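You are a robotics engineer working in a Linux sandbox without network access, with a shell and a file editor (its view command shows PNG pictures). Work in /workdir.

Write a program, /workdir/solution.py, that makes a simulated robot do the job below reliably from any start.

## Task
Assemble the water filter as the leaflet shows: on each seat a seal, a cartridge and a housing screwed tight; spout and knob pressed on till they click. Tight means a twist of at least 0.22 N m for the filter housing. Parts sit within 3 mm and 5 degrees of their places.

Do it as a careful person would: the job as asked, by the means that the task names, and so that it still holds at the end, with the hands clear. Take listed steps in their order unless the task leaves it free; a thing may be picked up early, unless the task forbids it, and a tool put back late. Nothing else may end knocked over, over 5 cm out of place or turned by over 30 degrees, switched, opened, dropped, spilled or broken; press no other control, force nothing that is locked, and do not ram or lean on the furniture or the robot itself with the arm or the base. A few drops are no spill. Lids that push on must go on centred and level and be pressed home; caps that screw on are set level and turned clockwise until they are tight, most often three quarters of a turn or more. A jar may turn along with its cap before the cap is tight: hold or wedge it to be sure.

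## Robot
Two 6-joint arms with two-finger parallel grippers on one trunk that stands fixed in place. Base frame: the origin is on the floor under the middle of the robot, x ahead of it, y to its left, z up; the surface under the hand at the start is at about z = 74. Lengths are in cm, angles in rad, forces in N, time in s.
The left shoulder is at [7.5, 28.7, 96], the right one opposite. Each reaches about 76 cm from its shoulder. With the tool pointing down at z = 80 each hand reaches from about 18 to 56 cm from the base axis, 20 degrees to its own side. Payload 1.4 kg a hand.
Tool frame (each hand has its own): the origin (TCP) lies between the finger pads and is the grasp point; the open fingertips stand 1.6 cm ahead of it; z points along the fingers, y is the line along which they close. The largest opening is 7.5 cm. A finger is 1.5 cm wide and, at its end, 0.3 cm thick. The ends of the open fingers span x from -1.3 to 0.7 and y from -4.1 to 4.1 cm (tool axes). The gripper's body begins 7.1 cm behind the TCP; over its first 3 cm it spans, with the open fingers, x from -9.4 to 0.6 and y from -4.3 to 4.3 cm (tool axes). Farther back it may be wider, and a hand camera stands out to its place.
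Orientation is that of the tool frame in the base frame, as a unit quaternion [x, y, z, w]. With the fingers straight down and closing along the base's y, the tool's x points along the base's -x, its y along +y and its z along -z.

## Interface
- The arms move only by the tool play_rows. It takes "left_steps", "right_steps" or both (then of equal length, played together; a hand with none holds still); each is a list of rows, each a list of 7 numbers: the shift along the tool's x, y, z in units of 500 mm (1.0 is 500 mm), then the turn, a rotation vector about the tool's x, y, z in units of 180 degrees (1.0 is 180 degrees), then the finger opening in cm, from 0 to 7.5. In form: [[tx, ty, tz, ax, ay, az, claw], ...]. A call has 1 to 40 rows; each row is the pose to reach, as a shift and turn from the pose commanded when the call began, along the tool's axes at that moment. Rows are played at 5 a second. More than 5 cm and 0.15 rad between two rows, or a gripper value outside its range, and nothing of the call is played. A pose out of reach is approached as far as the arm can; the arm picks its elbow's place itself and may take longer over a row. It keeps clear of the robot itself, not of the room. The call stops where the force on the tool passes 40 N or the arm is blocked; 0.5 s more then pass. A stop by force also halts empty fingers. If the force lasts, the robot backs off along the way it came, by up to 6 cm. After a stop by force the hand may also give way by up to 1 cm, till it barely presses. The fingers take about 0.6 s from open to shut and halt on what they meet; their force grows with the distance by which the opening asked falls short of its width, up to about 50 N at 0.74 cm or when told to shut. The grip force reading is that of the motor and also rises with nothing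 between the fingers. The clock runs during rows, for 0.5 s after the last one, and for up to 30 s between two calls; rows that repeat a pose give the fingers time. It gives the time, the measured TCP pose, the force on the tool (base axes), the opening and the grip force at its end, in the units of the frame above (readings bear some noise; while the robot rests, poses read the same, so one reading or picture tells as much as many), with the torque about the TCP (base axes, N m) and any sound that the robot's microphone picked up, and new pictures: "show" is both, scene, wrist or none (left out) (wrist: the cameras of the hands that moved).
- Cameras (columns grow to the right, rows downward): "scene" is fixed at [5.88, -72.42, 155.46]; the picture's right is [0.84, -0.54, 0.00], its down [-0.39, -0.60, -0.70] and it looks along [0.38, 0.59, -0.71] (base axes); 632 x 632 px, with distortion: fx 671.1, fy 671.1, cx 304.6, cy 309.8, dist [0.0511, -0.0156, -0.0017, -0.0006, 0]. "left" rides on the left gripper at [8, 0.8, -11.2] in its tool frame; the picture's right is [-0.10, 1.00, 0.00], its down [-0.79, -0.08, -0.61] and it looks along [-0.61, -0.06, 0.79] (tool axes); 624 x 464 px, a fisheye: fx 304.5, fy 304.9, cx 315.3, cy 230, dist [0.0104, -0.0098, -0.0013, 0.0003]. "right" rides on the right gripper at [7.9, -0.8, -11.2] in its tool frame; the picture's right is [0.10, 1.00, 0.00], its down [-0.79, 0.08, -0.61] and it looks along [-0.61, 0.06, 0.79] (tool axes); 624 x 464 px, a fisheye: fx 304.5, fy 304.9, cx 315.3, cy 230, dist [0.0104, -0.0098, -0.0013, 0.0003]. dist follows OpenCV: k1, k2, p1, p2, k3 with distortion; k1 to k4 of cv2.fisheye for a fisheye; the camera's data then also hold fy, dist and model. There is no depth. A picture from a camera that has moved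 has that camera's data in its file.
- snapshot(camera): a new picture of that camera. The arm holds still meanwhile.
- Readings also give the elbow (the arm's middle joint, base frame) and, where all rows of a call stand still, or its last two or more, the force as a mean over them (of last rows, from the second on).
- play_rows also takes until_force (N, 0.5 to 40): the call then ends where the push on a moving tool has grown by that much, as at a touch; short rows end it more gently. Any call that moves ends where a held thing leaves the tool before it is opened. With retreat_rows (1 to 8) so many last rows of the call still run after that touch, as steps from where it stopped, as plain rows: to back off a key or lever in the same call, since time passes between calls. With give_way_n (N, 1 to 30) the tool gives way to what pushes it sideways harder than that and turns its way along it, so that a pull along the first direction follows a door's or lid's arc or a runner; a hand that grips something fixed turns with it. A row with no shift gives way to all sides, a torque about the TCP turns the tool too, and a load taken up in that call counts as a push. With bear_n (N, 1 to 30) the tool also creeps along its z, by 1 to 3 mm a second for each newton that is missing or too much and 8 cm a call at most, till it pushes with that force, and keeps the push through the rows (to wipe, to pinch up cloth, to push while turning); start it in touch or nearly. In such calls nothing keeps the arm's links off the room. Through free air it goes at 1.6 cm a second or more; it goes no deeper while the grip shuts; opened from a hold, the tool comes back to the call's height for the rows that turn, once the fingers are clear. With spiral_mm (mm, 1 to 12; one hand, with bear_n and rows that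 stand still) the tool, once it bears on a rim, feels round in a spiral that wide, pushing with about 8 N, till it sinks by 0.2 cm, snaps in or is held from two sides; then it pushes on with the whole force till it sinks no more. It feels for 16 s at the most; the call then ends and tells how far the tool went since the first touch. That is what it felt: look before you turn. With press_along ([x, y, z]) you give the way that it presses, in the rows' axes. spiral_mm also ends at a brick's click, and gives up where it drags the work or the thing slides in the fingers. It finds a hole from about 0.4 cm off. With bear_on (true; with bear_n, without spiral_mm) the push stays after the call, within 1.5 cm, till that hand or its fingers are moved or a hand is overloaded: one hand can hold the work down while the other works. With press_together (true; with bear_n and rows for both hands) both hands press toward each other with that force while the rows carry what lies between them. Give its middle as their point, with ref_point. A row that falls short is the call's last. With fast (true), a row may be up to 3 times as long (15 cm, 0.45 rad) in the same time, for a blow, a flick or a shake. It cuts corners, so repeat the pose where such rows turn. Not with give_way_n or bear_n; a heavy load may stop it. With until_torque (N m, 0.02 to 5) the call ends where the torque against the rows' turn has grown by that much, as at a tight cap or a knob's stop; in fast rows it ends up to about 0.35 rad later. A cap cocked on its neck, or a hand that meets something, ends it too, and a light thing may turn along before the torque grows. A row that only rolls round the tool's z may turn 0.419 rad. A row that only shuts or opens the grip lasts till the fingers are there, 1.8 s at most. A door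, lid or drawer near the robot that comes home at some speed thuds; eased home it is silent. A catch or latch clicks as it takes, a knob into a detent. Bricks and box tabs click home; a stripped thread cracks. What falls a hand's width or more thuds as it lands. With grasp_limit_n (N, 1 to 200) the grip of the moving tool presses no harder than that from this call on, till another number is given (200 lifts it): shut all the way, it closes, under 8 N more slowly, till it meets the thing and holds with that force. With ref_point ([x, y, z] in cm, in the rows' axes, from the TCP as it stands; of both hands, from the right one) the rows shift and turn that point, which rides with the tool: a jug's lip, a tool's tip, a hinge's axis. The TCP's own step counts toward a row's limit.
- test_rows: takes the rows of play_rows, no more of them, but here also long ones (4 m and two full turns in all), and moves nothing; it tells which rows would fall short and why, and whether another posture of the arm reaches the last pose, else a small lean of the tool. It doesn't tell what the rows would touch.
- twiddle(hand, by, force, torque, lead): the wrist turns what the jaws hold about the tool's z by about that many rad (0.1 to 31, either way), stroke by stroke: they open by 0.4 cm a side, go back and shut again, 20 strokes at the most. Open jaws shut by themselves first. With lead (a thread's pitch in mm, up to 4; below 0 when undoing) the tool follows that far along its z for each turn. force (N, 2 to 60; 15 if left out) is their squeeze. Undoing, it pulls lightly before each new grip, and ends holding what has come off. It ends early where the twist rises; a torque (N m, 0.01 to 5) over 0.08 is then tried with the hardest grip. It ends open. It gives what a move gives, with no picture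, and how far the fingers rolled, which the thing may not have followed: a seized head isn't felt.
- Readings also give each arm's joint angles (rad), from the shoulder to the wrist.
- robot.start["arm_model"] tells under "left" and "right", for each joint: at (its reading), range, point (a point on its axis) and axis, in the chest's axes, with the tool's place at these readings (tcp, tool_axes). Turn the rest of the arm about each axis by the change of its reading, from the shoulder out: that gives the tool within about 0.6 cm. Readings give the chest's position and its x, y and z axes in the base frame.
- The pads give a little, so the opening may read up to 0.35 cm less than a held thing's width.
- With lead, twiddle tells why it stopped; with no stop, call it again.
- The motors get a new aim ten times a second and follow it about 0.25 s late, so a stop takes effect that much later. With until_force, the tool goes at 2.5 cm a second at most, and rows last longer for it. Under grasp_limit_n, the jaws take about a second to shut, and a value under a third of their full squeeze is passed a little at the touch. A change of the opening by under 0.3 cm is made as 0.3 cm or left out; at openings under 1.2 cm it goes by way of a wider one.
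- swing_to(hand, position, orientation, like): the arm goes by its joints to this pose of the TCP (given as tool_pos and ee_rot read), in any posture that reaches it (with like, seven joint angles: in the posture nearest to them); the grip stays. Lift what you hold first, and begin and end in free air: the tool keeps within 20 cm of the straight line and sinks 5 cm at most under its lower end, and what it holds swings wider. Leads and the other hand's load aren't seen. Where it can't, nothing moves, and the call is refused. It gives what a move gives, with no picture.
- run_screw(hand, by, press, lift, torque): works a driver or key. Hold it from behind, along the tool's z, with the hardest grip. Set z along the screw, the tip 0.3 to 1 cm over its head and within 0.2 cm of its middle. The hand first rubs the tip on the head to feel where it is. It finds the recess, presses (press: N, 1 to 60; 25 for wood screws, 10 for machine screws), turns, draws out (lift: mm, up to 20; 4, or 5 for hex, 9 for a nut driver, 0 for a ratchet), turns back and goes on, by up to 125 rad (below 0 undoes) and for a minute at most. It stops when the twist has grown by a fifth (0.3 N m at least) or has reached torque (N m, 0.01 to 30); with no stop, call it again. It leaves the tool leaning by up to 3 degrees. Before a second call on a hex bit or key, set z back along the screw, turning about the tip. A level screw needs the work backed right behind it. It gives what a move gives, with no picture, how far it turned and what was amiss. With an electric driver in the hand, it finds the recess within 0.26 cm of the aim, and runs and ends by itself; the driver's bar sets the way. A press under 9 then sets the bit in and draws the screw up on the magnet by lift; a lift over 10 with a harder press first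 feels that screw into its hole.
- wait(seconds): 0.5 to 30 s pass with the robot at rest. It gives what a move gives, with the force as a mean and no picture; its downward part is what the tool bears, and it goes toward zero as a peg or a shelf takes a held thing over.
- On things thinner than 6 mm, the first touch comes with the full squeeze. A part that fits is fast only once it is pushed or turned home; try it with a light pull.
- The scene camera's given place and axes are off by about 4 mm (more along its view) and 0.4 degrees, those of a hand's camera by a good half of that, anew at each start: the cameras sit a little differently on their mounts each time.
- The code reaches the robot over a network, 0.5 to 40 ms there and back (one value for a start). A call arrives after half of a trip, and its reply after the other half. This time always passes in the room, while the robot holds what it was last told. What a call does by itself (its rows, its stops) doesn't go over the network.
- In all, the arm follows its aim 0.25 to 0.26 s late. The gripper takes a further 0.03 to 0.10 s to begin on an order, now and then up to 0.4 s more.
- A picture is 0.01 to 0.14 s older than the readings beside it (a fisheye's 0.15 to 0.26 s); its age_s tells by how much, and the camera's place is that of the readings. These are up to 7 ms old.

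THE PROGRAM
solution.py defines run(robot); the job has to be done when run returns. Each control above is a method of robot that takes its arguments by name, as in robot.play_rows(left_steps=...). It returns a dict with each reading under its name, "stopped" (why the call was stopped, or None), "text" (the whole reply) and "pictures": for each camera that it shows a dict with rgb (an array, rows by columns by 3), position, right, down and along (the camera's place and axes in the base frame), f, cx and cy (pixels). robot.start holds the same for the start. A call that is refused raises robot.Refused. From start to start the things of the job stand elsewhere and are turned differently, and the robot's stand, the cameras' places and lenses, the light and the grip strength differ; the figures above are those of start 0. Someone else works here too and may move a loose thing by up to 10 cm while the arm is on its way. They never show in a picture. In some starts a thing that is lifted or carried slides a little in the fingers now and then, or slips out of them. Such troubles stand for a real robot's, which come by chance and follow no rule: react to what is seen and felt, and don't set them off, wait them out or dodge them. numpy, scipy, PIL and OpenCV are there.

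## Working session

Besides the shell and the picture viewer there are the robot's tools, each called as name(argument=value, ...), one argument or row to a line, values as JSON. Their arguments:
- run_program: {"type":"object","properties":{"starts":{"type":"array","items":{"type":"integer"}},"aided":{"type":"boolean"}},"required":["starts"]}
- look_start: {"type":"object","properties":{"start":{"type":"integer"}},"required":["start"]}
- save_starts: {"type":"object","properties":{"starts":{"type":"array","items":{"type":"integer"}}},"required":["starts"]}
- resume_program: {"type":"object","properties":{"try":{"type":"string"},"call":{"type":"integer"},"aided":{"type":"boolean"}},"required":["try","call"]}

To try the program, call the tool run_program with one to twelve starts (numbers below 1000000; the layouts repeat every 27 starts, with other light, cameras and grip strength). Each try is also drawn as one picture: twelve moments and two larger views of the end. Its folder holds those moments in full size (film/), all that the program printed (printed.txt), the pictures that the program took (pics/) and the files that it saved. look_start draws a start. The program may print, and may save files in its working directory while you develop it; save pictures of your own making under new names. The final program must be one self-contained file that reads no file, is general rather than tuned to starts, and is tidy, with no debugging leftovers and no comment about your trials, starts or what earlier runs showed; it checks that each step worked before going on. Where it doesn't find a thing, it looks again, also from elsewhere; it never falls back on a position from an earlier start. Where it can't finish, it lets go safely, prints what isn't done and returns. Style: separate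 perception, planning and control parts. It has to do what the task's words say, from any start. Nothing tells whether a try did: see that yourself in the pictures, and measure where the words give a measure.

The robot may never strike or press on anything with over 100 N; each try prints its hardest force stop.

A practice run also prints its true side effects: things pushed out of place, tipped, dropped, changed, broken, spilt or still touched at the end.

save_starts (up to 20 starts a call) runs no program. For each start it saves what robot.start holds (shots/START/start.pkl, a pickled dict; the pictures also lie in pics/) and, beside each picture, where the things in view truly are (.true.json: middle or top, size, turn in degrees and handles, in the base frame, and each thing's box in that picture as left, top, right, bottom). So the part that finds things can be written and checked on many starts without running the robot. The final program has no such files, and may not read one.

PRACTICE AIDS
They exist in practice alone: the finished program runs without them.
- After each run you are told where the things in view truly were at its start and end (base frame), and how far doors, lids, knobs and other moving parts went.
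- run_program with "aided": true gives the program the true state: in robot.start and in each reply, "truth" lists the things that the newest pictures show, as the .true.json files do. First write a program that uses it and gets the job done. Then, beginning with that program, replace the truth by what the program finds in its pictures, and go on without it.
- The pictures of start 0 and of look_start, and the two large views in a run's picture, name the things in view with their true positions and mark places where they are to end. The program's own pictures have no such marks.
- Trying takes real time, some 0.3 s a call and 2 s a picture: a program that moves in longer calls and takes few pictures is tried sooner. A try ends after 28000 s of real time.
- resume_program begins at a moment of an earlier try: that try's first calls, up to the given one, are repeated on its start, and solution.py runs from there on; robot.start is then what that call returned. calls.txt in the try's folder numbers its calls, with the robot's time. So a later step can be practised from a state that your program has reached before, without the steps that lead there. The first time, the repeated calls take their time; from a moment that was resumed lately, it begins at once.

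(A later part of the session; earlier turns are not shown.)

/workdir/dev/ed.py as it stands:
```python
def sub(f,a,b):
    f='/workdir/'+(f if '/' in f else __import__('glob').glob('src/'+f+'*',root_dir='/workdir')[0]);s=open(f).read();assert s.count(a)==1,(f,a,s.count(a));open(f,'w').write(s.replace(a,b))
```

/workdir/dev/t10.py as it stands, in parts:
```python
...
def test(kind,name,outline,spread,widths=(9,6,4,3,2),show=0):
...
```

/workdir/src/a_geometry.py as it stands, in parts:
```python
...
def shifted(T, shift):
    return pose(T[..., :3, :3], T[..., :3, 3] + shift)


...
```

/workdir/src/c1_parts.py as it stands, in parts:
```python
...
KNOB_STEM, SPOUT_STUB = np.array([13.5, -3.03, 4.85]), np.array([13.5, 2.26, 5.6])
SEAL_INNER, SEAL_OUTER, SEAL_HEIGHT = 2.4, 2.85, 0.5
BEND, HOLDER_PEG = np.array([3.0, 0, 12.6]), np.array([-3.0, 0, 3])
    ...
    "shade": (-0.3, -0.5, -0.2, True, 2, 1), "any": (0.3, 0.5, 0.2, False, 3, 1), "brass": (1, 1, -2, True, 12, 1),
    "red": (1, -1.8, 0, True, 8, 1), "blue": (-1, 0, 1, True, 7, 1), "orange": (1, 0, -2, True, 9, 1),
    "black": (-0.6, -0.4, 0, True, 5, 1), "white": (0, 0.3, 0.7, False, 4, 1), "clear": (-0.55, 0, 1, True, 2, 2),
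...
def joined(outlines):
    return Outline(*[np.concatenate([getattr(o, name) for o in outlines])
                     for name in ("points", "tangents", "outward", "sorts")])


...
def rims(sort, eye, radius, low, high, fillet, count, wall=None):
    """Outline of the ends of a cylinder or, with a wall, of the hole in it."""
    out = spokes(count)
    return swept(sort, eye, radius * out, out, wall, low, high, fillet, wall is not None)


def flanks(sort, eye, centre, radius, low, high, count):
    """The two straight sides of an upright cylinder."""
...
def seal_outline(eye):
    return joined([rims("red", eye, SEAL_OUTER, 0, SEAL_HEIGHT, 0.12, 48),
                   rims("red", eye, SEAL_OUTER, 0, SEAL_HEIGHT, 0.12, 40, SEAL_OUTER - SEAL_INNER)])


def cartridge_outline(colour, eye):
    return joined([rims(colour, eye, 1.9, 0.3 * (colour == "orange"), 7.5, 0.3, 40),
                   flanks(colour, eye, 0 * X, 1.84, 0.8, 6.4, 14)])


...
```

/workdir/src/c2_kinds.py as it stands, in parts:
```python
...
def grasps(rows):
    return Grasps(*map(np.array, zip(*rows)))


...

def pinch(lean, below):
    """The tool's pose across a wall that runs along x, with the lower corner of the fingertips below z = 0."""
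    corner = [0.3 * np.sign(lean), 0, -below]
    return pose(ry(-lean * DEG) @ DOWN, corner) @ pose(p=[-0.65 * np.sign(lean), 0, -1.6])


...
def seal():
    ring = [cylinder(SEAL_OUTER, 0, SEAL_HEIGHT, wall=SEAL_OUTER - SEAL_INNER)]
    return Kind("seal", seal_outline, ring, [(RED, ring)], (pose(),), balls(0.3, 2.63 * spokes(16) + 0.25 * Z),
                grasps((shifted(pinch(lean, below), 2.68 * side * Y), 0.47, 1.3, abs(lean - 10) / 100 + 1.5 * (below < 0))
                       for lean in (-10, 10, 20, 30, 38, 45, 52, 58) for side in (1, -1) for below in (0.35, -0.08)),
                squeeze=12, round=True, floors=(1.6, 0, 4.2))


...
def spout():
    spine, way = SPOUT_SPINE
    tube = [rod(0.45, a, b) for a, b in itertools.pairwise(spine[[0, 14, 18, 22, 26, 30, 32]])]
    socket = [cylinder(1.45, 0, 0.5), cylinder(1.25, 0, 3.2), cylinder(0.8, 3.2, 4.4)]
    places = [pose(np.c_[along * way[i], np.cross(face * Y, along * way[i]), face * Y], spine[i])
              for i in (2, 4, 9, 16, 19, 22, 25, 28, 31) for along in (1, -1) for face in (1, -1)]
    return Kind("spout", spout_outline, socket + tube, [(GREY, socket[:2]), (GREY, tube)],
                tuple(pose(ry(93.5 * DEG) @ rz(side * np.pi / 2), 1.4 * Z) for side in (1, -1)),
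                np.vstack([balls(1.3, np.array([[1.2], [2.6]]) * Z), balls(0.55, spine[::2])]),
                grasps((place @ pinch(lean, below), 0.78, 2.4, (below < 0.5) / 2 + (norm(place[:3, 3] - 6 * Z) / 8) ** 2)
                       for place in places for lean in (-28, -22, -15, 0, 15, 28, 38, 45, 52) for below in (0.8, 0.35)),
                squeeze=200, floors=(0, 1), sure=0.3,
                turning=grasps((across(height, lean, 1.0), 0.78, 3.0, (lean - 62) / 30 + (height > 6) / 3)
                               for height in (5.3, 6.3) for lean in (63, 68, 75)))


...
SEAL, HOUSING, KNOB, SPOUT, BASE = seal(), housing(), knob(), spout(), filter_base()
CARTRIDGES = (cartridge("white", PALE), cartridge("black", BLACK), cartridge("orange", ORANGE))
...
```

```bash
cd /workdir && cat src/d1_vision.py src/b_arm.py; cat dev/pc.py
```

```text
# ======================================================================================
# Perception: pictures, edges and the fitting of poses
# ======================================================================================

def box_corners(*spans):
    return np.array(list(itertools.product(*spans)), float)


def gripper_hulls(hand, opening):
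    """Convex pieces, in the tool's frame, that cover the gripper as its camera sees it."""
    tip, kink = box_corners((-0.7, 0.65), (0, 0.35), (1.65,)), box_corners((-2.8, 0.7), (0, 0.9), (-1.1,))
    waist, root = box_corners((-5.4, 0.8), (0, 2.3), (-4.3,)), box_corners((-9, 1.2), (0, 2.45), (-5.6, -7.2))
    finger = [np.vstack([tip, kink]), np.vstack([kink, waist]), np.vstack([waist, root])]
    hulls = [(piece + opening / 2 * Y) * [1, side, 1] for piece in finger for side in (1, -1)]
    rack = box_corners((0, 0.9), (hand * (opening / 2 - 3.6), hand * (opening / 2 + 2)), (-6.2, -7.3))
    return hulls + [rack, box_corners((-9, 0.6), (-4.6, 4.6), (-7, -10)), box_corners((-8, -1), (-3.2, 3.2), (-9, -16))]


class View:
    """A picture, the pose of the camera that took it and the part of it that the robot leaves free."""

    def __init__(self, picture, camera, gain=1.0, gripper=(), arms=()):
        self.rgb, self.camera, self.gain = picture["rgb"], camera, np.float32(gain)
        self.f, self.lens = picture["f"], np.array(picture["dist"], float)
        self.matrix = np.array([[picture["f"], 0, picture["cx"]], [0, picture["fy"], picture["cy"]], [0, 0, 1]])
        self.side = self.joints = self.tool = None      # of the arm that carries the camera
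        self.fisheye = picture["model"] == "fisheye"
        self.free = np.zeros(self.rgb.shape[:2], np.uint8)
        cv2.circle(self.free, (int(picture["cx"]), int(picture["cy"])), int(1.04 * self.f), 255, -1)
        self.cover([between_corners(hull) for hull in gripper] + [solid.surface(0) for solid in arms])
        self.free = cv2.erode(self.free, np.ones((5, 5), np.uint8), borderValue=0)

    @property
    def eye(self):
        return self.camera[:3, 3]

    def pixels(self, points):
        """Where points that are given in the camera's frame show."""
        x, y, z, k = points[..., 0], points[..., 1], points[..., 2], self.lens
        if self.fisheye:
            r = np.hypot(x, y) + 1e-9
            t = np.minimum(np.arctan2(r, z), 1.5)
            s = t * t
            scale = t * (1 + s * (k[0] + s * (k[1] + s * (k[2] + s * k[3])))) / r
            x, y = x * scale, y * scale
        else:
            x, y = x / z, y / z
            s = x * x + y * y
            scale = 1 + s * (k[0] + s * (k[1] + s * k[4]))
            x, y = (x * scale + 2 * k[2] * x * y + k[3] * (s + 2 * x * x),
                    y * scale + k[2] * (s + 2 * y * y) + 2 * k[3] * x * y)
        return np.stack([x, y], -1) * np.diag(self.matrix)[:2] + self.matrix[:2, 2]

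    def project(self, points):
        return self.pixels((points - self.eye) @ self.camera[:3, :3])

    def silhouette(self, hulls):
        """The pixels that convex pieces cover."""
        mask = np.zeros(self.rgb.shape[:2], np.uint8)
        for hull in hulls:
            points = (hull - self.eye) @ self.camera[:3, :3]
            points = points[points[:, 2] > (0.1 if self.fisheye else 0.6) * norm(points)]
            if len(points) > 2:
                cv2.fillConvexPoly(mask, cv2.convexHull(np.round(self.pixels(points)).astype(np.int32)), 1)
        return mask > 0

    def cover(self, hulls):
        self.free[self.silhouette(hulls)] = 0

    def colours(self):
        """The colour classes that each free pixel belongs to."""
        rgb = cv2.GaussianBlur(self.rgb, (0, 0), 0.8) * self.gain + 4
        warm, yellow, green = np.log(rgb[..., 0] / rgb[..., 1]), np.log(rgb[..., 1] / rgb[..., 2]), rgb[..., 1]
        black = green < 34
        wood = ~black & (abs(warm - 0.33) < 0.19) & (abs(yellow - 0.55) < 0.42) & (warm + yellow > 0.38)
        blue = ~black & (warm + yellow < -0.55)
        grey = ~blue & (warm + yellow < 0.38)
        red = ~black & (warm > 0.56) & (yellow < warm + 0.25)
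        classes = {SEEN: True, WOOD: wood, FOREIGN: ~wood, TIMBER: wood & (green > 135) & (warm < 0.33), RED: red,
                   ORANGE: ~black & ~red & (warm > 0.48) & (yellow > 1.0), BLUE: blue, BLACK: black,
                   PALE: grey & (green > 85), GREY: grey}
        return sum(flag * np.uint16(mask) for flag, mask in classes.items()) * (self.free > 0)

    def sample(self, image, pixels):
        grid = pixels.reshape(-1, pixels.shape[-2], 2).astype(np.float32)
        values = cv2.remap(image, grid, None, cv2.INTER_LINEAR)
        return values.reshape(pixels.shape[:-1] + image.shape[2:])

    def shows(self, points):
        ahead = (points - self.eye) @ self.camera[:3, 2] > 0
        return ahead & (self.sample(self.free, self.project(points)) > 250)

    def rank(self, outline, poses, reach):
        """How well a model's outline parts inside from outside at each of many poses (-1 to 1)."""
        soft = cv2.GaussianBlur(self.rgb, (0, 0), reach / 2.5)
        table = outline.table
        scores = []
        for batch in np.array_split(inv(self.camera) @ poses, 1 + len(poses) * len(table) // 50000):
            points, turn = apply(batch, outline.points), np.swapaxes(batch[:, :3, :3], 1, 2)
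            normal = np.cross(outline.tangents @ turn, points)
            normal = unit(normal) * (np.sign(dot(normal, outline.outward @ turn)) * norm(points))[..., None]
            pixels = self.pixels(np.array([points + s * reach / self.f * normal for s in (-1, 1)]))
            inside, outside = self.sample(soft, pixels).astype(np.float32)
            step = np.clip(dot(inside - outside, table[:, :3] * self.gain) / (6 * table[:, 4]), -1, 1)
            step = np.where(table[:, 3] > 0, step, abs(step))
            scores.append((step * (self.sample(self.free, pixels).min(0) > 250)).mean(1))
        return np.concatenate(scores)

    def find_edges(self, outline, width):
        """Seeks each point's edge up to `width` pixels across the outline.

        Gives which points are in view, which were found, and the normals of the planes through
        the eye in which they were found.
        """
        rays = outline.points - self.eye
        pixel = norm(rays)[:, None] / self.f
        normal = unit(np.cross(outline.tangents, rays))
        normal *= np.sign(dot(normal, outline.outward))[:, None]
        steps = np.arange(-width - 2, width + 2.01, 0.5)
        lines = outline.points[:, None] + (normal * pixel)[:, None] * steps[:, None]
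        pixels = self.project(np.array([lines + k * (outline.tangents * pixel)[:, None] for k in (-1, 0, 1)]))
        table = outline.table
        signal = dot(self.sample(self.rgb, pixels).mean(0), table[:, None, :3] * self.gain)
        slope = -2 * gaussian_filter1d(signal, 1.5, axis=1, order=1, mode="nearest")
        free = self.sample(self.free, pixels[1]) > 250
        slope = np.where(table[:, 3:4] > 0, slope, abs(slope))
        rows = np.arange(len(rays))
        i = 4 + np.argmax((slope * free * np.exp(-0.35 * (steps / width) ** 2))[:, 4:-4], 1)
        for _ in range(2):
            i = np.clip(i + (slope[rows, i + 1] > slope[rows, i]) - (slope[rows, i - 1] > slope[rows, i]),
                        2, len(steps) - 3)
        a, b, c = slope[rows, i - 1], slope[rows, i], slope[rows, i + 1]
        offset = steps[i] + 0.5 * np.clip(0.5 * (a - c) / np.minimum(a - 2 * b + c, -1e-6), -1, 1)
        planes = unit(np.cross(outline.tangents, rays + normal * pixel * offset[:, None]))
        return free[:, len(steps) // 2], free[rows, i] & (b > table[:, 4]) & (b >= a) & (b >= c), planes


def between_corners(corners):
    """Corners of a convex piece and points between them, since a fisheye bends straight lines."""
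    a, b = np.triu_indices(len(corners), 1)
    return np.vstack([corners] + [corners[a] * t + corners[b] * (1 - t) for t in (0.25, 0.5, 0.75)])


@dataclass
class Fit:
    pose: np.ndarray
    support: float           # share of the outline in view that lies on an edge
    in_view: float           # share of the outline that is in view
    information: np.ndarray


def fit_pose(view, outline_of, guess, spread, widths, frame, blockers=(), start=None):
    """Draws a model's outline onto the edges in a view.

    The pose may turn about and shift along the axes of `frame` by some `spread` from the guess. Points
    of the outline that lie behind one of the `blockers` are left out. The search sets out from `start`.
    """
    prior = np.diag(1 / np.asarray(spread, float) ** 2)
    local, eye = inv(frame) @ guess, apply(inv(frame), view.eye)
    T = guess if start is None else start
    step = inv(frame) @ T @ inv(local)
    x = np.r_[rotvec(step[:3, :3]), step[:3, 3]]
    for width in widths:
        model = outline_of(apply(inv(T), view.eye))
        outline = model.moved(T)
        visible, found, planes = view.find_edges(outline, width)
        visible &= ~hidden(outline.points, view.eye, blockers)
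        found &= visible
        points, planes = model.points[found], planes[found] @ frame[:3, :3]
        scales = (view.f / norm(outline.points - view.eye) / outline.table[:, 5])[found]
        for _ in range(4):
            P = apply(pose(rot(x[:3]), x[3:]) @ local, points)
            miss = dot(planes, P - eye) * scales
            J = np.c_[np.cross(P - x[3:], planes), planes] * scales[:, None]
            weighted = J.T / (1 + (miss / max(width / 3, 0.7)) ** 2) ** 2 / max(width / 3, 1) ** 2
            information = weighted @ J + prior
            x = x - np.linalg.solve(information, weighted @ miss + prior @ x)
        T = frame @ pose(rot(x[:3]), x[3:]) @ local
    return Fit(T, (abs(miss) < 1).sum() / max(visible.sum(), 8), visible.mean(), information)


def hidden(points, eye, solids):
    """Which points lie behind a solid."""
    if not len(solids):
        return np.zeros(len(points), bool)
    along = np.linspace(0.12, 1, 22)[:, None] ** 2 * 0.8
    return clearance(points[:, None] + along * (eye - points)[:, None], 0, solids, 0).min(1) < -0.08


def variations(guess, frame, spans, steps):
    """Poses on a grid of turns about, and shifts along, the axes of a frame."""
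    axes = [np.linspace(-span, span, 2 * round(span / step) + 1) if span else [0] for span, step in zip(spans, steps)]
    x = np.stack(np.meshgrid(*axes), -1).reshape(-1, 6)
    return frame @ pose(rot(x[:, :3]), x[:, 3:]) @ inv(frame) @ guess


def best_of(view, outline_of, guess, poses, reach):
    scores = view.rank(outline_of(apply(inv(guess), view.eye)), poses, reach)
    return poses[np.argmax(scores)], scores.max()


# ======================================================================================
# Model of an arm
# ======================================================================================

SIDES = ("left", "right")
JOINT_AXES = (2, 1, 1, 1, 0, 2)
STIFFNESS = np.array([80.0, 80, 80, 10, 10, 10])                 # N m / rad
DEAD_BAND = np.array([0.17, 0.45, 0.45, 0.3, 0.28, 0.28]) * DEG  # joint friction over stiffness
WIDEST = 7.5
WRIST_TO_TCP = np.array([-4.4, 0, -16.63])


class Chain:
    """Closed-form kinematics. At zero the upper arm is upright, the forearm level, the tool down."""

    def __init__(self, origin, stretch=np.zeros(4)):
        self.origin = np.asarray(origin, float)
        self.shoulder, self.upper, self.fore, self.wrist = np.array([2, 26.4, 24.5, 7.4]) + stretch

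    def frames(self, q):
        """The frames of the six links and of the tool."""
        q = np.asarray(q, float)
        links = (0 * X, self.shoulder * X, self.upper * Z, self.fore * X + 6 * Z, -self.wrist * Z, 0 * X)
        R, p, frames = np.eye(3), self.origin, []
        for j, link in enumerate(links):
            p = p + R @ link
            R = R @ axis_rot(JOINT_AXES[j], q[..., j])
            frames.append(pose(R, p))
        return frames + [pose(R @ DOWN, p + R @ WRIST_TO_TCP)]

    def tool(self, q):
        return self.frames(q)[-1]

    def joints(self, T):
        """Joint angles for tool poses, and the reach (cm) that is left over."""
        R = T[..., :3, :3] @ DOWN
        w = T[..., :3, 3] - R @ WRIST_TO_TCP - self.origin
        pan = np.arctan2(w[..., 1], w[..., 0])
        R = rz(-pan) @ R
        pitch = np.arctan2(R[..., 0, 2], R[..., 2, 2])
        yaw = np.arcsin(np.clip(-R[..., 1, 2], -1, 1))
        roll = np.arctan2(R[..., 1, 0], R[..., 1, 1])
        x = np.hypot(w[..., 0], w[..., 1]) - self.shoulder + self.wrist * np.sin(pitch)
        z = w[..., 2] + self.wrist * np.cos(pitch)
        a, b, d = self.upper, np.hypot(self.fore, 6), np.hypot(x, z)
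        bend = np.arccos(np.clip((d * d - a * a - b * b) / (2 * a * b), -1, 1))
        shoulder = np.arctan2(x, z) - np.arctan2(b * np.sin(bend), a + b * np.cos(bend))
        elbow = bend - np.arctan2(self.fore, 6)
        return np.stack([pan, shoulder, elbow, pitch - shoulder - elbow, yaw, roll], -1), a + b - d

    def jacobian(self, q, point):
        """Speed (m) of a point on the tool and turn of the tool, for each joint."""
        frames = self.frames(q)
        axes = np.array([frames[j][:3, JOINT_AXES[j]] for j in range(6)])
        levers = np.array([point - frames[j][:3, 3] for j in range(6)]) / 100
        return np.c_[np.cross(axes, levers), axes].T


class ArmModel:
    """An arm as its motors read it and as it truly is; the difference is calibrated from pictures."""

    # joint offsets, sag of shoulder and wrist, place of the arm, link lengths, camera mount
    PRIOR = np.r_[np.zeros(6), 0.5 * DEG, 0.5 * DEG, np.zeros(13)]
    SPREAD = np.r_[np.array([2, 1.5, 1.5, 3, 3, 3, 0.4, 0.3]) * DEG, 0.3, 0.3, 0.3,
                   [0.12] * 4, [0.2 * DEG] * 3, [0.05] * 3]

    def __init__(self, start, side):
        used = [0, 1, 3, 4, 5, 6]
        self.side, self.used = side, used
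        self.sign = np.array([-1.0, 1, 1, 1, 1, 1] if side == "left" else [1.0, 1, 1, 1, -1, -1])
        self.zero = np.array([0, 0, 1, 1, 1, 0]) * np.pi / 2
        limits = (np.array(start["arm_model"][side]["range"])[used] - self.zero[:, None]) * self.sign[:, None]
        self.low, self.high = limits.min(1), limits.max(1)
        self.nominal = Chain(np.array(start["arm_model"][side]["point"][0]) * [1, 1, 0] + start["chest position"])
        self.mount = inv(self.read_pose(start)) @ camera_pose(start["pictures"][side])
        self.sightings = []       # motor angles, the filter base's pose in the camera's frame, its weight
        self.set_parameters(self.PRIOR)

    def set_parameters(self, x):
        self.parameters = x
        self.true = Chain(self.nominal.origin + x[8:11], x[11:15])

    def error(self, q):
        """How far the true joint angles lie from the motors' readings."""
        x = self.parameters
        e = np.broadcast_to(x[:6], q.shape).copy()
        e[..., 1] += x[6] * np.sin(q[..., 1])
        e[..., 3] -= x[7] * np.sin(q[..., 1] + q[..., 2] + q[..., 3])
        return e

    def read_joints(self, reading):
        return (np.array(reading[self.side + "_joint angles"])[self.used] - self.zero) * self.sign

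    def read_pose(self, reading):
        """The tool's pose as the motors have it."""
        return pose(self.nominal.tool(self.read_joints(reading))[:3, :3], reading[self.side + "_tool_pos"])

    def motor_state(self, reading):
        """Motor angles, refined by the tool's position, which is read more finely than they are."""
        q = self.read_joints(reading)
        T = self.nominal.tool(q)
        J = self.nominal.jacobian(q, T[:3, 3])[:3]
        miss = (np.array(reading[self.side + "_tool_pos"]) - T[:3, 3]) / 100
        return q + J.T @ np.linalg.solve(J @ J.T + 0.02 * np.eye(3), miss)

    def frames(self, q):
        return self.true.frames(q + self.error(q))

    def tool(self, q):
        return self.frames(q)[-1]

    def solve(self, T):
        """Motor angles that truly bring the tool to T, and their margin to the arm's limits (rad)."""
        q, spare = self.true.joints(T)
        q = q - self.error(q)
        margin = np.minimum(q - self.low, self.high - q).min(-1)
        return q, np.minimum(margin, spare / 6)

    def camera(self, q):
        x = self.parameters
        return self.tool(q) @ self.mount @ pose(rot(x[15:18]), x[18:21])

    def misses(self, base):
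        """How far each sighting puts the filter base from where it is, measured by that sighting's noise."""
        if not self.sightings:
            return np.zeros((0, 6))
        q, seen, weight = map(np.array, zip(*self.sightings))
        seen = self.camera(q) @ seen
        e = np.c_[rotvec(seen[:, :3, :3] @ base[:3, :3].T), seen[:, :3, 3] - base[:3, 3]]
        return (weight @ e[..., None])[..., 0]


def camera_pose(picture):
    u, _, v = np.linalg.svd(np.c_[picture["right"], picture["down"], picture["along"]])
    return pose(u @ v, picture["position"])
# loader for recorded perception calls: for d in percepts(runs,name): d.world,d.view,d.args,d.result,d.truth,d.base (base pose seen in that view)
exec(open('/workdir/dev/an3.py').read())
from types import SimpleNamespace as NS
KINDS={k.name:k for k in (*INVENTORY,BASE)}
def percepts(runs,name,kind=None,only=None):
    for run in sorted(glob.glob('/workdir/runs/'+runs)):
        if not os.path.exists(run+'/percepts.pkl'): continue
        f=open(run+'/percepts.pkl','rb');L=[]
        while 1:
            try: L.append(pickle.load(f))
            except Exception: break
        bases={d['n']:d['result'] for d in L if d['name']=='sight_base'};seen=set()
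        for d in L:
            if d['name']!=name or only and d['n'] not in only: continue
            w=World();w.things=[Thing(KINDS[n],p,s) for n,p,s in d['things']];w.base=w.things[0];args=[];th=None
            for a in d['args']:
                if isinstance(a,tuple) and a[0]=='T': th=a=w.things[a[1]]
                elif isinstance(a,tuple): th=w.things[a[2]];a=Site(*[r for r in SITES if r[0]==a[1]][0],th)
                args.append(a)
            if kind and kind not in th.kind.name or (d['n'],id(th) if name=='follow' else 0) in seen: continue
            seen.add((d['n'],0))
            v=View.__new__(View);vars(v).update(d['view']);v.free=cv2.imdecode(d['free'],0)
            v.rgb=np.ascontiguousarray(cv2.imread(run+'/c%03d_%s.png'%(d['n'],v.side or 'scene'))[:,:,::-1])
            if name=='fit_held': th.pose=v.tool@d['result']
            b=[x for x in d['truth'] if 'filter base' in x['name']]
            B=pose(rz(b[0]['yaw']*DEG),b[0]['centre'][:2]+[74.5])@pose(p=X) if b else None
            yield NS(run=os.path.basename(run),n=d['n'],world=w,view=v,args=args,thing=th,result=d['result'],truth=d['truth'],base=bases.get(d['n']),B=B,t=th and truth_of(d['truth'],th),opening=d['opening'])
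```

```bash
cd /workdir && cat dev/t9.py; echo ------; cat dev/t10.py; echo ------; cat dev/t6.py; echo -----; cat dev/ed.py; echo -----; cat dev/an3.py | head -40; ls runs | tail -8
```

```text
exec(open('/workdir/dev/pc.py').read())
# sequences of in-hand views with the grasp prior and the true centre in the tool frame (mean over the grasp)
def sequences(runs,kind):
    last=None;S=[]
    for d in percepts(runs,'fit_held',kind):
        g=d.args[1]
        if last is None or gap(g,last)[0]>.25 or gap(g,last)[1]>.06 or d.n>ln+5 or d.run!=lr: S.append([]);prior=g
        last=d.result;ln=d.n;lr=d.run;d.prior=prior;d.c=None;S[-1].append(d)
        if d.base is not None and d.B is not None and d.t:
            d.M=d.B@inv(d.base)@d.view.tool;d.c=apply(inv(d.M),d.t['centre'])
    return [s[:4] for s in S if any(d.c is not None for d in s[:3])]
def offsets(v,o,w=3):
    vis,found,pl=v.find_edges(o,w);rays=o.points-v.eye;nn=unit(np.cross(o.tangents,rays));nn*=np.sign(dot(nn,o.outward))[:,None]
    return np.where(vis&found,-dot(pl,rays)/dot(pl,nn),np.nan)
def ray_err(d,g,c):
    e=apply(g,d.thing.kind.centre)-c;cam=inv(d.view.tool)@d.view.camera;ray=unit(c-cam[:3,3]);r=unit(np.cross(ray,cam[:3,1]));u=np.cross(ray,r)
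    return [e@ray,e@r,e@u]
if sys.argv[0].endswith('t9.py'):
    R=[]
    for s in sequences('027*','seal'):
        for d in s:
            v=d.view;T=v.tool@d.result;m=SEAL.outline(apply(inv(T),v.eye));off=offsets(v,m.moved(T))
            R.append(np.c_[off,norm(m.points[:,:2]),m.points[:,2],abs(m.outward[:,2])])
    R=np.vstack(R);R=R[np.isfinite(R[:,0])]
    for nm,a in (('outer',R[:,1]>2.62),('inner',R[:,1]<2.62)):
        for n2,b in (('low',R[:,2]<.25),('high',R[:,2]>.25)):
            print(nm,n2,[('%.3f'%np.median(R[a&b&(R[:,3]>lo)&(R[:,3]<hi),0]),(a&b&(R[:,3]>lo)&(R[:,3]<hi)).sum()) for lo,hi in ((0,.2),(.2,.45),(.45,1))])
------
exec(open('/workdir/dev/t9.py').read())
SS={}
def test(kind,name,outline,spread,widths=(9,6,4,3,2),show=0):
    if kind not in SS: SS[kind]=sequences('027*',kind)
    E=[];sup=[];P=[]
    for s in SS[kind]:
        g=s[0].prior
        for d in s:
            if d.n-s[0].n>(4 if kind=='housing' else 3): continue
            v=d.view;f=fit_pose(v,outline,v.tool@g,spread,widths,v.tool@pose(p=Z),d.world.blockers(d.thing));sup.append(f.support)
            if d.c is not None: E.append(ray_err(d,inv(v.tool)@f.pose,d.c));P.append(ray_err(d,g,d.c))
            if show and d.c is not None: print(d.run[9:],d.n,np.array(E[-1]),'%.2f %.2f'%(f.support,f.in_view),end='; ')
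    E=np.array(E);P=np.array(P)
    if name=='old': print(kind,'prior mean',P.mean(0),'sd',P.std(0),'max',abs(P).max(0))
    print(kind,name,'mean',E.mean(0),'sd',E.std(0),'max',abs(E-E.mean(0)).max(0),'sup %.2f min %.2f'%(np.mean(sup),min(sup)))
sp=(.004,.004,.004,.4,.08,.4)
if sys.argv[0].endswith('t10.py'):
  for k in CARTRIDGES+(KNOB,HOUSING,SPOUT):
    test(k.name,'old',k.outline,(.02,.12,.02,.4,.08,.4))
    test(k.name,'fixed',k.outline,sp)
    test(k.name,'fixed2',k.outline,(.001,.001,.001,.4,.08,.4))
------
exec(open('/workdir/dev/an3.py').read());exec(open('/workdir/dev/worlds.py').read())
def lean(T): return np.degrees(np.arccos(-T[2,2]))
for s in range(27):
    st=start(s);models={k:ArmModel(st,k) for k in SIDES};w=world_from_truth(s)
    for th in w.all(LOOSE):
        k=th.kind
        if k.grasps is None: continue
        r=min(norm((th.centre-m.true.origin)[:2]) for m in models.values())
        if r<60: continue
        best=[]
        for side,m in models.items():
            tools,pr=Stop(th.pose[None],slack=.2).rate(m,k,k.grasps,w.solids(th));best.append((pr.min(),side[0],round(lean(tools[pr.argmin()]))))
        print(s,k.name[:5],th.centre[:2].round(),'r%.0f'%r,'base',w.base.centre[:2].round(),'%.1f %s %d'%min(best),end=' ; ')
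-----
def sub(f,a,b):
    f='/workdir/'+(f if '/' in f else __import__('glob').glob('src/'+f+'*',root_dir='/workdir')[0]);s=open(f).read();assert s.count(a)==1,(f,a,s.count(a));open(f,'w').write(s.replace(a,b))
-----
import sys,pickle,os,json,time,glob,numpy as np
sys.path.insert(0,'/workdir/dev')
from truth import start,truth
np.set_printoptions(precision=2,suppress=True,linewidth=200)
for f in sorted(glob.glob('/workdir/src/*.py')): exec(compile(open(f).read(),f,'exec'))
_s=open('/workdir/dev/an2.py').read();exec(_s[_s.index('def draw('):])
def calls(run,pics=True):
    d='/workdir/runs/'+run;f=open(d+'/calls.pkl','rb');L=[]
    while 1:
        try: L.append(pickle.load(f))
        except Exception: break
    class P(dict):
        def __missing__(s,k):
            if k!='rgb': raise KeyError(k)
            return np.ascontiguousarray(cv2.imread(s['file'])[:,:,::-1])
    for n,(name,kw,r) in enumerate(L): r['pictures']={c:P(p,file=d+'/c%03d_%s.png'%(n,c)) for c,p in r['pictures'].items()}
    return L
TN={'seal':'sealing','housing':'housing','spout':'swivel','knob':'knob','seal rest':'rest','spout holder':'holder','filter base':'filter base'}
def truth_of(T,th):
    n=TN.get(th.kind.name,th.kind.name.split()[0]);l=[t for t in T if n in t['name']]
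    return min(l,key=lambda t:norm(np.array(t['centre'])-th.centre)) if l else None
def overlay(v,things,scale=1):
    I=cv2.resize(v.rgb[:,:,::-1],None,fx=scale,fy=scale).copy();m=cv2.resize(v.free,None,fx=scale,fy=scale)==0;I[m]=I[m]//2+[40,0,0]
    for t in things:
        P=ol(t.kind.outline,t.pose,v).points
        for x,y in v.project(P)[v.shows(P)]: cv2.circle(I,(int((x+.5)*scale),int((y+.5)*scale)),1 if scale>1.4 else 0,(0,255,0),-1)
    return I
026_start1
026_start12
026_start18
026_start21
027_start1
027_start12
027_start18
027_start21
```

```bash
cd /workdir && cat dev/wrap.py; echo ------; cat dev/fake.py
```

```text
# ---- development recorder and tracer (not part of the final program)
import pickle as _pk, time as _tm, os as _os, traceback as _tb
RESUME = None
np.set_printoptions(precision=2, suppress=True, linewidth=250)
_S = dict(n=0, depth=0, fits=[], truth=[], last=None, out=None, rig=None, sites=None, done=None, k=0)
def say(*a): print('%3d %s' % (_S['n'], ' ' * _S['depth']) + ' '.join(' '.join(str(x).split()).replace('[ ', '[').replace(' ]', ']') for x in a), file=_S['out'], flush=True)
class Recorder:
    def __init__(s, robot, start=None):
        s.robot = robot; s.Refused = robot.Refused; s.start = start or robot.start; s.live = 'offline' not in vars(type(robot))
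        if s.live: s.f = open('calls.pkl', 'wb')
        s.save('start', {}, robot.start)
    def save(s, name, kw, r):
        if 'time' in r: _S['last'] = r
        if r.get('truth'): _S['truth'] = r['truth']
        if not s.live: return
        q = dict(r); q['pictures'] = {c: {k: v for k, v in p.items() if k != 'rgb'} for c, p in (r.get('pictures') or {}).items()}
        for c, p in (r.get('pictures') or {}).items(): cv2.imwrite('c%03d_%s.png' % (_S['n'], c), p['rgb'][:, :, ::-1], [cv2.IMWRITE_PNG_COMPRESSION, 1])
        _pk.dump((name, kw, q), s.f); s.f.flush()
    def call(s, name, kw):
        r = getattr(s.robot, name)(**kw); _S['n'] += 1; s.save(name, kw, r)
        if r.get('stopped') or r.get('heard') or 'out of reach' in r['text']: say('!!', (r.get('stopped') or '')[:90], r.get('heard') or '', 'OUT OF REACH' * ('out of reach' in r['text']))
        return r
    def play_rows(s, **kw): return s.call('play_rows', kw)
    def snapshot(s, **kw): return s.call('snapshot', kw)
_TN = {'seal': 'sealing', 'housing': 'housing', 'spout': 'swivel', 'knob': 'knob', 'seal rest': 'rest', 'spout holder': 'holder', 'filter base': 'filter base'}
def _true(th):
    n = _TN.get(th.kind.name, th.kind.name.split()[0]); l = [t for t in _S['truth'] if n in t['name']]
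    return min(l, key=lambda t: norm(np.array(t['centre']) - th.centre)) if l else None
def _tt(th, local=False):
    t = _true(th)
    if not t: return ''
    b = [x for x in _S['truth'] if 'filter base' in x['name']]
    if local and b:
        B = pose(rz(b[0]['yaw'] * DEG), b[0]['centre'][:2] + [74.5]) @ pose(p=X)
        return '| T %s tilt %d yaw %d' % (apply(inv(B), t['centre']) - th.kind.centre[2] * Z, t['tilt'], wrap((t['yaw'] - b[0]['yaw']) * DEG) / DEG)
    return '| T %s tilt %d yaw %d' % (np.array(t['centre']), t['tilt'], t['yaw'])
def _lean(T): return 'lean%d' % np.degrees(np.arccos(-T[2, 2]))
def _sup(): return ' '.join('%.2f/%.2f' % f for f in _S['fits'][-3:])
def _hook(owner, name, before=None, after=None):
    f = owner[name] if isinstance(owner, dict) else getattr(owner, name)
    def g(*a, **k):
        if before: say(name, *before(*a, **k)); _S['depth'] += 1
        _S['fits'] = []; t = _tm.process_time()
        try: r = f(*a, **k)
        finally: _S['depth'] -= bool(before)
        t = _tm.process_time() - t
        if after:
            o = after(r, *a, **k)
            if o: say(name, *o, 'cpu%.0f' % t if t > 2 and not before else '')
        return r
    if isinstance(owner, dict): owner[name] = g
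    else: setattr(owner, name, g)
_G = globals(); _fit_pose = fit_pose
def fit_pose(*a, **k):
    r = _fit_pose(*a, **k); _S['fits'].append((r.support, r.in_view)); return r
def _leg(l): return ('none',) if not l else (l.side, '%.1f' % l.price, l.thing.centre, _lean(l.take) if l.take is not None else '', 'o%.1f' % l.opening, '->', 'site' if l.stop.site else l.leave[:3, 3], _lean(l.leave))
def _rel(world, base):
    a = _S['rig'].busy
    if not a.load or base is None: return ''
    H = inv(base) @ a.load.pose; return 'held at %s tilt %s %s' % (H[:3, 3], np.degrees(H[:2, 2]).round(), _tt(a.load, True))
_hook(_G, 'plan_leg', None, lambda r, *a, **k: _leg(r))
_hook(_G, 'plan_rest', None, lambda r, *a, **k: _leg(r))
_hook(_G, 'plan_stroke', None, lambda r, m, t, a, s: (m.side, 'want %d' % np.degrees(a)) + (('none',) if not r else ('%.1f' % r.price, _lean(r.tools[0]), '%d deg' % np.degrees(r.angle), r.opening)))
_hook(_G, 'follow', None, lambda r, w, v, t: (t.kind.name, 'NONE' if r is None else apply(r, t.kind.centre) - t.centre, _sup(), _tt(t) if r is None else '') if r is None or _S.get('picking') else None)
_hook(_G, 'sight_base', None, lambda r, w, v, k=None: ('NONE' if r is None else '%s %.1f' % ((r - (w.base.pose if k is None else k))[:3, 3], np.degrees(gap(r, w.base.pose if k is None else k)[1])), _sup(), _rel(w, r)))
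_hook(_G, 'fit_held', None, lambda r, w, v, t, g: ('KEPT' if r is g else '%s %.1f' % (apply(r, t.kind.centre) - apply(g, t.kind.centre), np.degrees(angle_between(r[:3, 2], g[:3, 2]))), _sup(), 'w%.2f' % _S['last'][v.side + '_opening']))
_hook(_G, 'fit_seated', None, lambda r, w, v, s, b: ('NONE' if r is None else '%s tilt %s yaw %d' % (r[:3, 3] - s.spot * [1, 1, 0], np.degrees(r[:2, 2]).round(), np.degrees(heading(r[:3, 0]))), _sup(), _tt(s.thing, True)))
_hook(_G, 'review', None, lambda r, w, v: ('CHANGED', [t.kind.name for t in w.all(LOST)]) if r else None)
_hook(World, 'add', None, lambda r, w, t: (t.kind.name, t.centre, _tt(t)))
_hook(_G, 'turn_once', None, lambda r, a, p: ('twist %.2f' % a.twist, 'rest', len(r), 'grip %.0f' % a.reading[a.side + '_grip_force'], 'lag', (a.tool - a.command)[:3, 3]))
_hook(Arm, 'shut', None, lambda r, a, w, s: ('w%.2f' % a.reading[a.side + '_opening'], 'of', w))
_hook(Arm, 'press', None, lambda r, a, f, p: ('%.0f N' % norm(f), 'clicks', a.clicks))
_hook(Rig, 'search', lambda r, k: (k.name,))
def _percept(name):
    f = _G[name]
    def g(world, view, *a):
        if _S.get('pf') is None: _S['pf'] = open(_S.get('pfname', 'percepts.pkl'), 'wb')
        T = world.things; enc = lambda x: ('T', T.index(x)) if isinstance(x, Thing) else ('S', x.name, T.index(x.thing)) if isinstance(x, Site) else x
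        d = dict(name=name, n=_S['n'], view={k: v for k, v in vars(view).items() if k not in ('rgb', 'free')}, free=cv2.imencode('.png', view.free)[1], truth=_S['truth'],
                 things=[(t.kind.name, t.pose.copy(), t.state) for t in T], args=[enc(x) for x in a], opening=_S['last'].get(str(view.side) + '_opening'))
        d['result'] = r = f(world, view, *a); _pk.dump(d, _S['pf']); _S['pf'].flush(); return r
    _G[name] = g
for _n in ('follow', 'sight_base', 'fit_held', 'fit_seated'): _percept(_n)
_pick = pick_up
def pick_up(*a):
    _S['picking'] = 1
    try: return _pick(*a)
    finally: _S['picking'] = 0
for _n in ('pick_up', 'set_down', 'put_on', 'begin_stroke'): _hook(_G, _n, lambda *a, **k: ('t%.0f' % _S['last']['time'],))
_hook(_G, 'plan_nudge', None, lambda r, m, s, l, so: ('%.1f' % r[0], l, _lean(r[1][0])))
_init = Mishap.__init__
def _mishap(s, text): _init(s, text); say('MISHAP', text[:150])
Mishap.__init__ = _mishap
_KINDS = {k.name: k for k in (*INVENTORY, BASE)}
def _state():
    rig, T = _S['rig'], _S['rig'].world.things; ix = lambda t: None if t is None else T.index(t)
    return dict(call=_S['n'], things=[(t.kind.name, t.pose, t.state) for t in T], walls=[vars(w) for w in rig.world.walls], table=rig.world.table, gains=rig.eyes.gains,
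                sites=[ix(s.thing) for s in _S['sites']], done=[s in _S['done'] for s in _S['sites']],
                arms={k: dict({n: getattr(a, n) for n in ('aim', 'opening', 'grip', 'held_width', 'open_width', 'clicks')}, load=ix(a.load), parameters=a.model.parameters, mount=a.model.mount,
                              reading={x: y for x, y in a.reading.items() if x != 'pictures'}) for k, a in rig.arms.items()})
def _restore(rig, sites, done, d):
    w = rig.world; w.things = [Thing(_KINDS[n], p, s) for n, p, s in d['things']]; w.base = w.things[0]; w.walls = [Solid(**x) for x in d['walls']]; w.table = d['table']; rig.eyes.gains = d['gains']
    for s, i, x in zip(sites, d['sites'], d['done']):
        s.thing = None if i is None else w.things[i]
        if x: done.add(s)
    for k, a in rig.arms.items():
        x = dict(d['arms'][k]); a.model.set_parameters(x.pop('parameters')); a.model.mount = x.pop('mount'); i = x.pop('load'); a.load = None if i is None else w.things[i]; vars(a).update(x)
    _S['n'] = d['call']
def _keep():
    if not getattr(_S['rig'].robot, 'live', 0): return
    _pk.dump(_state(), open('s%03d.pkl' % _S['n'], 'wb'))
_fit = fit
def fit(rig, site):
    if site in _S['done']: return True
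    _keep(); say('=====', site.name, 't%.0f' % _S['last']['time'], 'cpu%.0f' % _tm.process_time()); return _fit(rig, site)
def _finisher(f):
    def g(rig, arm, site): _keep(); say('--', f.__name__, 't%.0f' % _S['last']['time']); return f(rig, arm, site)
    return g
FINISHES = {k: _finisher(f) for k, f in FINISHES.items()}
_assemble = assemble
def assemble(rig, sites, done):
    _S.update(sites=sites, done=done)
    if RESUME: _restore(rig, sites, done, _pk.load(open('/workdir/runs/%s/s%03d.pkl' % RESUME, 'rb')))
    say('base', rig.world.base.pose[:3, 3], '%.1f' % np.degrees(heading(rig.world.base.pose[:3, 0])), [len(m.sightings) for m in rig.models.values()], 'lacks', [k.name for k in INVENTORY if rig.world.lacks(k)])
    return _assemble(rig, sites, done)
_survey = Rig.survey
def _surv(rig):
    _S['rig'] = rig
    if not RESUME: _survey(rig)
Rig.survey = _surv
_run = run
def run(robot):
    _S['out'] = _S['out'] or open('out.txt', 'w'); start = None
    if RESUME:
        d = '/workdir/runs/' + RESUME[0]
        while not _os.path.exists(d + '/c000_scene.png') or _os.path.exists(d + '/from.txt'): d = '/workdir/runs/' + open(d + '/from.txt').read()
        start = _pk.load(open(d + '/calls.pkl', 'rb'))[2]; open('from.txt', 'w').write(RESUME[0]); _S['n'] = RESUME[1]
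        for c, p in start['pictures'].items(): p['rgb'] = np.ascontiguousarray(cv2.imread(d + '/c000_%s.png' % c)[:, :, ::-1])
    try: _run(Recorder(robot, start))
    except Exception: say(_tb.format_exc()); raise
    say('end t%.0f cpu%.0f' % (_S['last']['time'], _tm.process_time()))
------
# kinematic stand-in with perfect perception: tests the logic and the planning on a layout
import sys,os,io,time
exec(open('/workdir/dev/an3.py').read());exec(open('/workdir/dev/worlds.py').read())
class Fake:
    offline=1
    class Refused(Exception): pass
    def __init__(s,n):
        s.start=start(n);s.m={k:ArmModel(s.start,k) for k in SIDES};s.T={k:s.m[k].nominal.tool(s.m[k].motor_state(s.start)) for k in s.m};s.r=dict(s.start);s.t=0;s.calls=s.pics=0;s.turn=0;s.hits=[];s.least=9
    def snapshot(s,**kw): s.pics+=1;return dict(text='',pictures=s.r['pictures'])
    def play_rows(s,**kw):
        r=dict(s.r,stopped=None,heard=None);s.calls+=1;s.pics+=kw.get('show')=='wrist'
        for k in s.m:
            if k+'_steps' in kw:
                rows=np.array(kw[k+'_steps']);assert 1<=len(rows)<=40 and 0<=rows[:,6].min() and rows[:,6].max()<=7.5
                D=pose(rot(rows[:,3:6]*np.pi),rows[:,:3]*50);P=np.concatenate([np.eye(4)[None],D]);E=inv(P[:-1])@P[1:]
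                assert norm(E[:,:3,3]).max()<5 and norm(rotvec(E[:,:3,:3])).max()<.15,(norm(E[:,:3,3]).max(),norm(rotvec(E[:,:3,:3])).max())
                m=s.m[k];Q=m.nominal.joints(s.T[k]@D)[0];s.T[k]=s.T[k]@D[-1];a=np.zeros(7);a[m.used]=Q[-1]*m.sign+m.zero;arm=_S['rig'].arms[k];w=_S['rig'].world
                o=rows[-1,6] or ((arm.held_width or 0) if 'grasp_limit_n' in kw or s.r[k+'_opening']==arm.held_width else 0)
                who=[f.function for f in __import__('inspect').stack(0)[:14]] if 0 else []
                f=sys._getframe()
                while f: who.append(f.f_code.co_name);f=f.f_back
                if w.base and 'press' not in who:
                    pts,rad,_=arm_balls(arm.model,Q,o,arm.load_balls if 'travel' in who else NO_LOAD);c=clearance(pts,rad,_S['rig'].obstacles(arm) if 'travel' in who or 'park' in who else [x for x in w.solids(arm.load,*[t for t in w.things if t is not w.base and norm(t.centre-arm.tool[:3,3])<9])]).min(1)
                    if c.min()<(.3 if 'travel' in who or 'park' in who else -.1): s.hits.append('%d:%s:%.1f'%(s.calls,[x for x in who if x in('travel','park','take_hold','let_go','turn_once','insert','hook_seal','set_down','pick_up','screw_tight','press_home')][0],c.min()))
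                tw=0
                if 'until_torque' in kw: s.turn+=gap(P[0],P[-1])[1] if len(P)<3 else norm(rotvec(E[:,:3,:3])).sum()
                if s.turn>6*np.pi: tw=.6;s.turn=0
                if 'press' in who: r['heard']='snap'
                r[k+'_ft_torque']=[0,0,tw];r[k+'_joint angles']=list(a);r[k+'_tool_pos']=list(s.T[k][:3,3]);r[k+'_opening']=o;s.t+=.2*len(rows)+.5
        r['time']=s.t;s.r=r;return r
class V: pass
def _view(s,name,p,r):
    v=V();v.side=name
    if name in SIDES: m=s.models[name];v.joints=m.motor_state(r);v.tool=m.tool(v.joints);v.eye=m.camera(v.joints)[:3,3];v.cover=lambda h:0
    return v
Eyes.view=_view
follow=lambda w,v,t:t.pose
review=lambda w,v:False
sight_base=lambda w,v,k=None:w.base.pose
fit_held=lambda w,v,t,g:g
def fit_seated(w,v,s,b):
    T=inv(w.base.pose)@s.thing.pose
    if s.kind is HOUSING and getattr(s,'seen',0): T[2,3]=3.6
    s.seen=1;return T
def _sv(rig):
    rig.tour();w=world_from_truth(N);rig.world.__dict__.update(w.__dict__)
Rig.survey=_sv;Rig.search=lambda r,k:0
exec(compile(open('/workdir/dev/wrap.py').read(),'wrap.py','exec'))
os.makedirs('/tmp/fake',exist_ok=True)
for N in map(int,sys.argv[1:]):
    _S.update(n=0,depth=0,out=open('/tmp/fake/%d.txt'%N,'w'));R=Fake(N);t0=time.process_time();run(R);print('layout',N,'t%.0f calls %d pics %d cpu %.0f'%(R.t,R.calls,R.pics,time.process_time()-t0),*R.hits,flush=True)
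```

```bash
cd /workdir && cp -r src src_027 && python3 - <<'E'
exec(open('dev/ed.py').read())
sub('c1','SEAL_INNER, SEAL_OUTER, SEAL_HEIGHT = 2.4, 2.85, 0.5','SEAL_INNER, SEAL_OUTER, SEAL_HEIGHT = 2.39, 2.87, 0.52')
sub('c1','"red": (1, -1.8, 0, True, 8, 1)','"red": (1, -1.8, 0, True, 8, 1.5)')
sub('c1','''0, SEAL_HEIGHT, 0.12, 48),''','''0, SEAL_HEIGHT, 0.07, 48),''')
sub('c1','''0, SEAL_HEIGHT, 0.12, 40,''','''0, SEAL_HEIGHT, 0.07, 40,''')
sub('c1','''    return joined([rims(colour, eye, 1.9, 0.3 * (colour == "orange"), 7.5, 0.3, 40),
                   flanks(colour, eye, 0 * X, 1.84, 0.8, 6.4, 14)])''','''    glare = 0.035 if colour == "white" else 0.015
    return joined([rims(colour, eye, 1.9 + glare, 0.3 * (colour == "orange"), 7.5, 0.3, 40),
                   flanks(colour, eye, 0 * X, 1.84 + glare, 0.8, 6.4, 14)])''')
sub('c2','''def pinch(lean, below):
    """The tool's pose across a wall that runs along x, with the lower corner of the fingertips below z = 0."""
    corner = [0.3 * np.sign(lean), 0, -below]
''','''def pinch(lean, below, ahead):
    """The tool's pose across a wall that runs along x; the lower corner of the fingertips lies below and ahead."""
    corner = [ahead * np.sign(lean), 0, -below]
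''')
sub('c2','''grasps((shifted(pinch(lean, below), 2.68 * side * Y), 0.47, 1.3, abs(lean - 10) / 100 + 1.5 * (below < 0))
                       for lean in (-10, 10, 20, 30, 38, 45, 52, 58) for side in (1, -1) for below in (0.35, -0.08)),''',
'''grasps((shifted(pinch(lean, below, 0.6 * ((lean / 45) ** 2 - 1)), 2.68 * side * Y), 0.47, 1.3,
                        abs(lean - 10) / 100 + 1.5 * (below < 0))
                       for lean in (-10, 10, 20, 30, 38, 45, 52, 58) for side in (1, -1) for below in (0.42, -0.08)),''')
sub('c2','place @ pinch(lean, below), 0.78','place @ pinch(lean, below, 0.3), 0.78')
E
cat > dev/t11.py <<'E'
exec(open('/workdir/dev/t10.py').read())
for k in CARTRIDGES+(KNOB,HOUSING,SPOUT):
    test(k.name,'old',k.outline,(.02,.12,.02,.4,.08,.4))
    for sp in ((.004,.004,.004,.4,.08,.4),(.004,.004,.004,.1,.04,.1),(.001,.001,.001,.03,.02,.03)):
        test(k.name,str(sp[2:4]),k.outline,sp)
E
python3 dev/t11.py
```

```text
white cartridge prior mean [-0.49 -0.01 -0.17] sd [0.2  0.06 0.23] max [0.8  0.12 0.5 ]
white cartridge old mean [-0.24 -0.04 -0.11] sd [0.18 0.03 0.17] max [0.31 0.08 0.33] sup 0.72 min 0.38
white cartridge (0.004, 0.4) mean [-0.18 -0.04 -0.07] sd [0.17 0.03 0.2 ] max [0.36 0.08 0.41] sup 0.71 min 0.39
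white cartridge (0.004, 0.1) mean [-0.45 -0.02 -0.14] sd [0.22 0.03 0.21] max [0.31 0.08 0.37] sup 0.58 min 0.27
white cartridge (0.001, 0.03) mean [-0.48 -0.01 -0.18] sd [0.2  0.05 0.22] max [0.31 0.1  0.37] sup 0.33 min 0.18
black cartridge prior mean [-0.16  0.04  0.05] sd [0.22 0.08 0.22] max [0.49 0.16 0.33]
black cartridge old mean [-0.09  0.    0.08] sd [0.21 0.07 0.05] max [0.35 0.14 0.1 ] sup 0.90 min 0.69
black cartridge (0.004, 0.4) mean [-0.13 -0.    0.09] sd [0.17 0.07 0.05] max [0.32 0.14 0.1 ] sup 0.89 min 0.69
black cartridge (0.004, 0.1) mean [-0.15  0.01  0.09] sd [0.18 0.07 0.05] max [0.33 0.14 0.1 ] sup 0.83 min 0.38
black cartridge (0.001, 0.03) mean [-0.16  0.03  0.05] sd [0.22 0.08 0.21] max [0.35 0.17 0.38] sup 0.53 min 0.08
orange cartridge prior mean [ 0.04  0.02 -0.06] sd [0.2  0.09 0.1 ] max [0.37 0.26 0.21]
orange cartridge old mean [-0.05 -0.03 -0.07] sd [0.11 0.08 0.08] max [0.19 0.2  0.19] sup 0.84 min 0.66
orange cartridge (0.004, 0.4) mean [-0.07 -0.03 -0.07] sd [0.12 0.08 0.09] max [0.2  0.2  0.21] sup 0.84 min 0.66
orange cartridge (0.004, 0.1) mean [ 0.   -0.03 -0.05] sd [0.15 0.08 0.08] max [0.24 0.2  0.21] sup 0.80 min 0.60
orange cartridge (0.001, 0.03) mean [ 0.04  0.   -0.07] sd [0.19 0.09 0.1 ] max [0.32 0.22 0.14] sup 0.49 min 0.06
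knob prior mean [-0.13 -0.02 -0.06] sd [0.08 0.08 0.08] max [0.29 0.16 0.18]
knob old mean [-0.04 -0.02  0.01] sd [0.14 0.05 0.04] max [0.33 0.09 0.08] sup 0.91 min 0.73
knob (0.004, 0.4) mean [ 0.04 -0.01  0.01] sd [0.16 0.05 0.04] max [0.32 0.11 0.08] sup 0.90 min 0.73
knob (0.004, 0.1) mean [-0.09 -0.01  0.01] sd [0.09 0.07 0.04] max [0.18 0.13 0.08] sup 0.86 min 0.66
knob (0.001, 0.03) mean [-0.13 -0.01 -0.03] sd [0.08 0.08 0.06] max [0.16 0.15 0.13] sup 0.52 min 0.09
housing prior mean [ 0.04 -0.04  0.09] sd [0.15 0.08 0.16] max [0.36 0.18 0.4 ]
housing old mean [ 0.07 -0.04  0.03] sd [0.23 0.07 0.14] max [0.73 0.17 0.39] sup 0.78 min 0.63
housing (0.004, 0.4) mean [-0.05 -0.06  0.02] sd [0.18 0.07 0.14] max [0.53 0.16 0.35] sup 0.77 min 0.60
housing (0.004, 0.1) mean [ 0.03 -0.05  0.06] sd [0.13 0.07 0.13] max [0.3  0.14 0.24] sup 0.74 min 0.60
housing (0.001, 0.03) mean [ 0.04 -0.04  0.09] sd [0.15 0.07 0.16] max [0.31 0.18 0.3 ] sup 0.65 min 0.40
spout prior mean [-0.17 -0.07 -0.23] sd [0.25 0.09 0.23] max [0.72 0.26 0.65]
spout old mean [-0.15 -0.05 -0.17] sd [0.28 0.1  0.23] max [0.6  0.2  0.45] sup 0.73 min 0.50
spout (0.004, 0.4) mean [-0.22 -0.07 -0.21] sd [0.26 0.12 0.24] max [0.55 0.22 0.5 ] sup 0.66 min 0.54
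spout (0.004, 0.1) mean [-0.18 -0.07 -0.21] sd [0.26 0.1  0.23] max [0.56 0.21 0.44] sup 0.64 min 0.36
spout (0.001, 0.03) mean [-0.17 -0.07 -0.23] sd [0.25 0.1  0.23] max [0.55 0.19 0.47] sup 0.59 min 0.24
```

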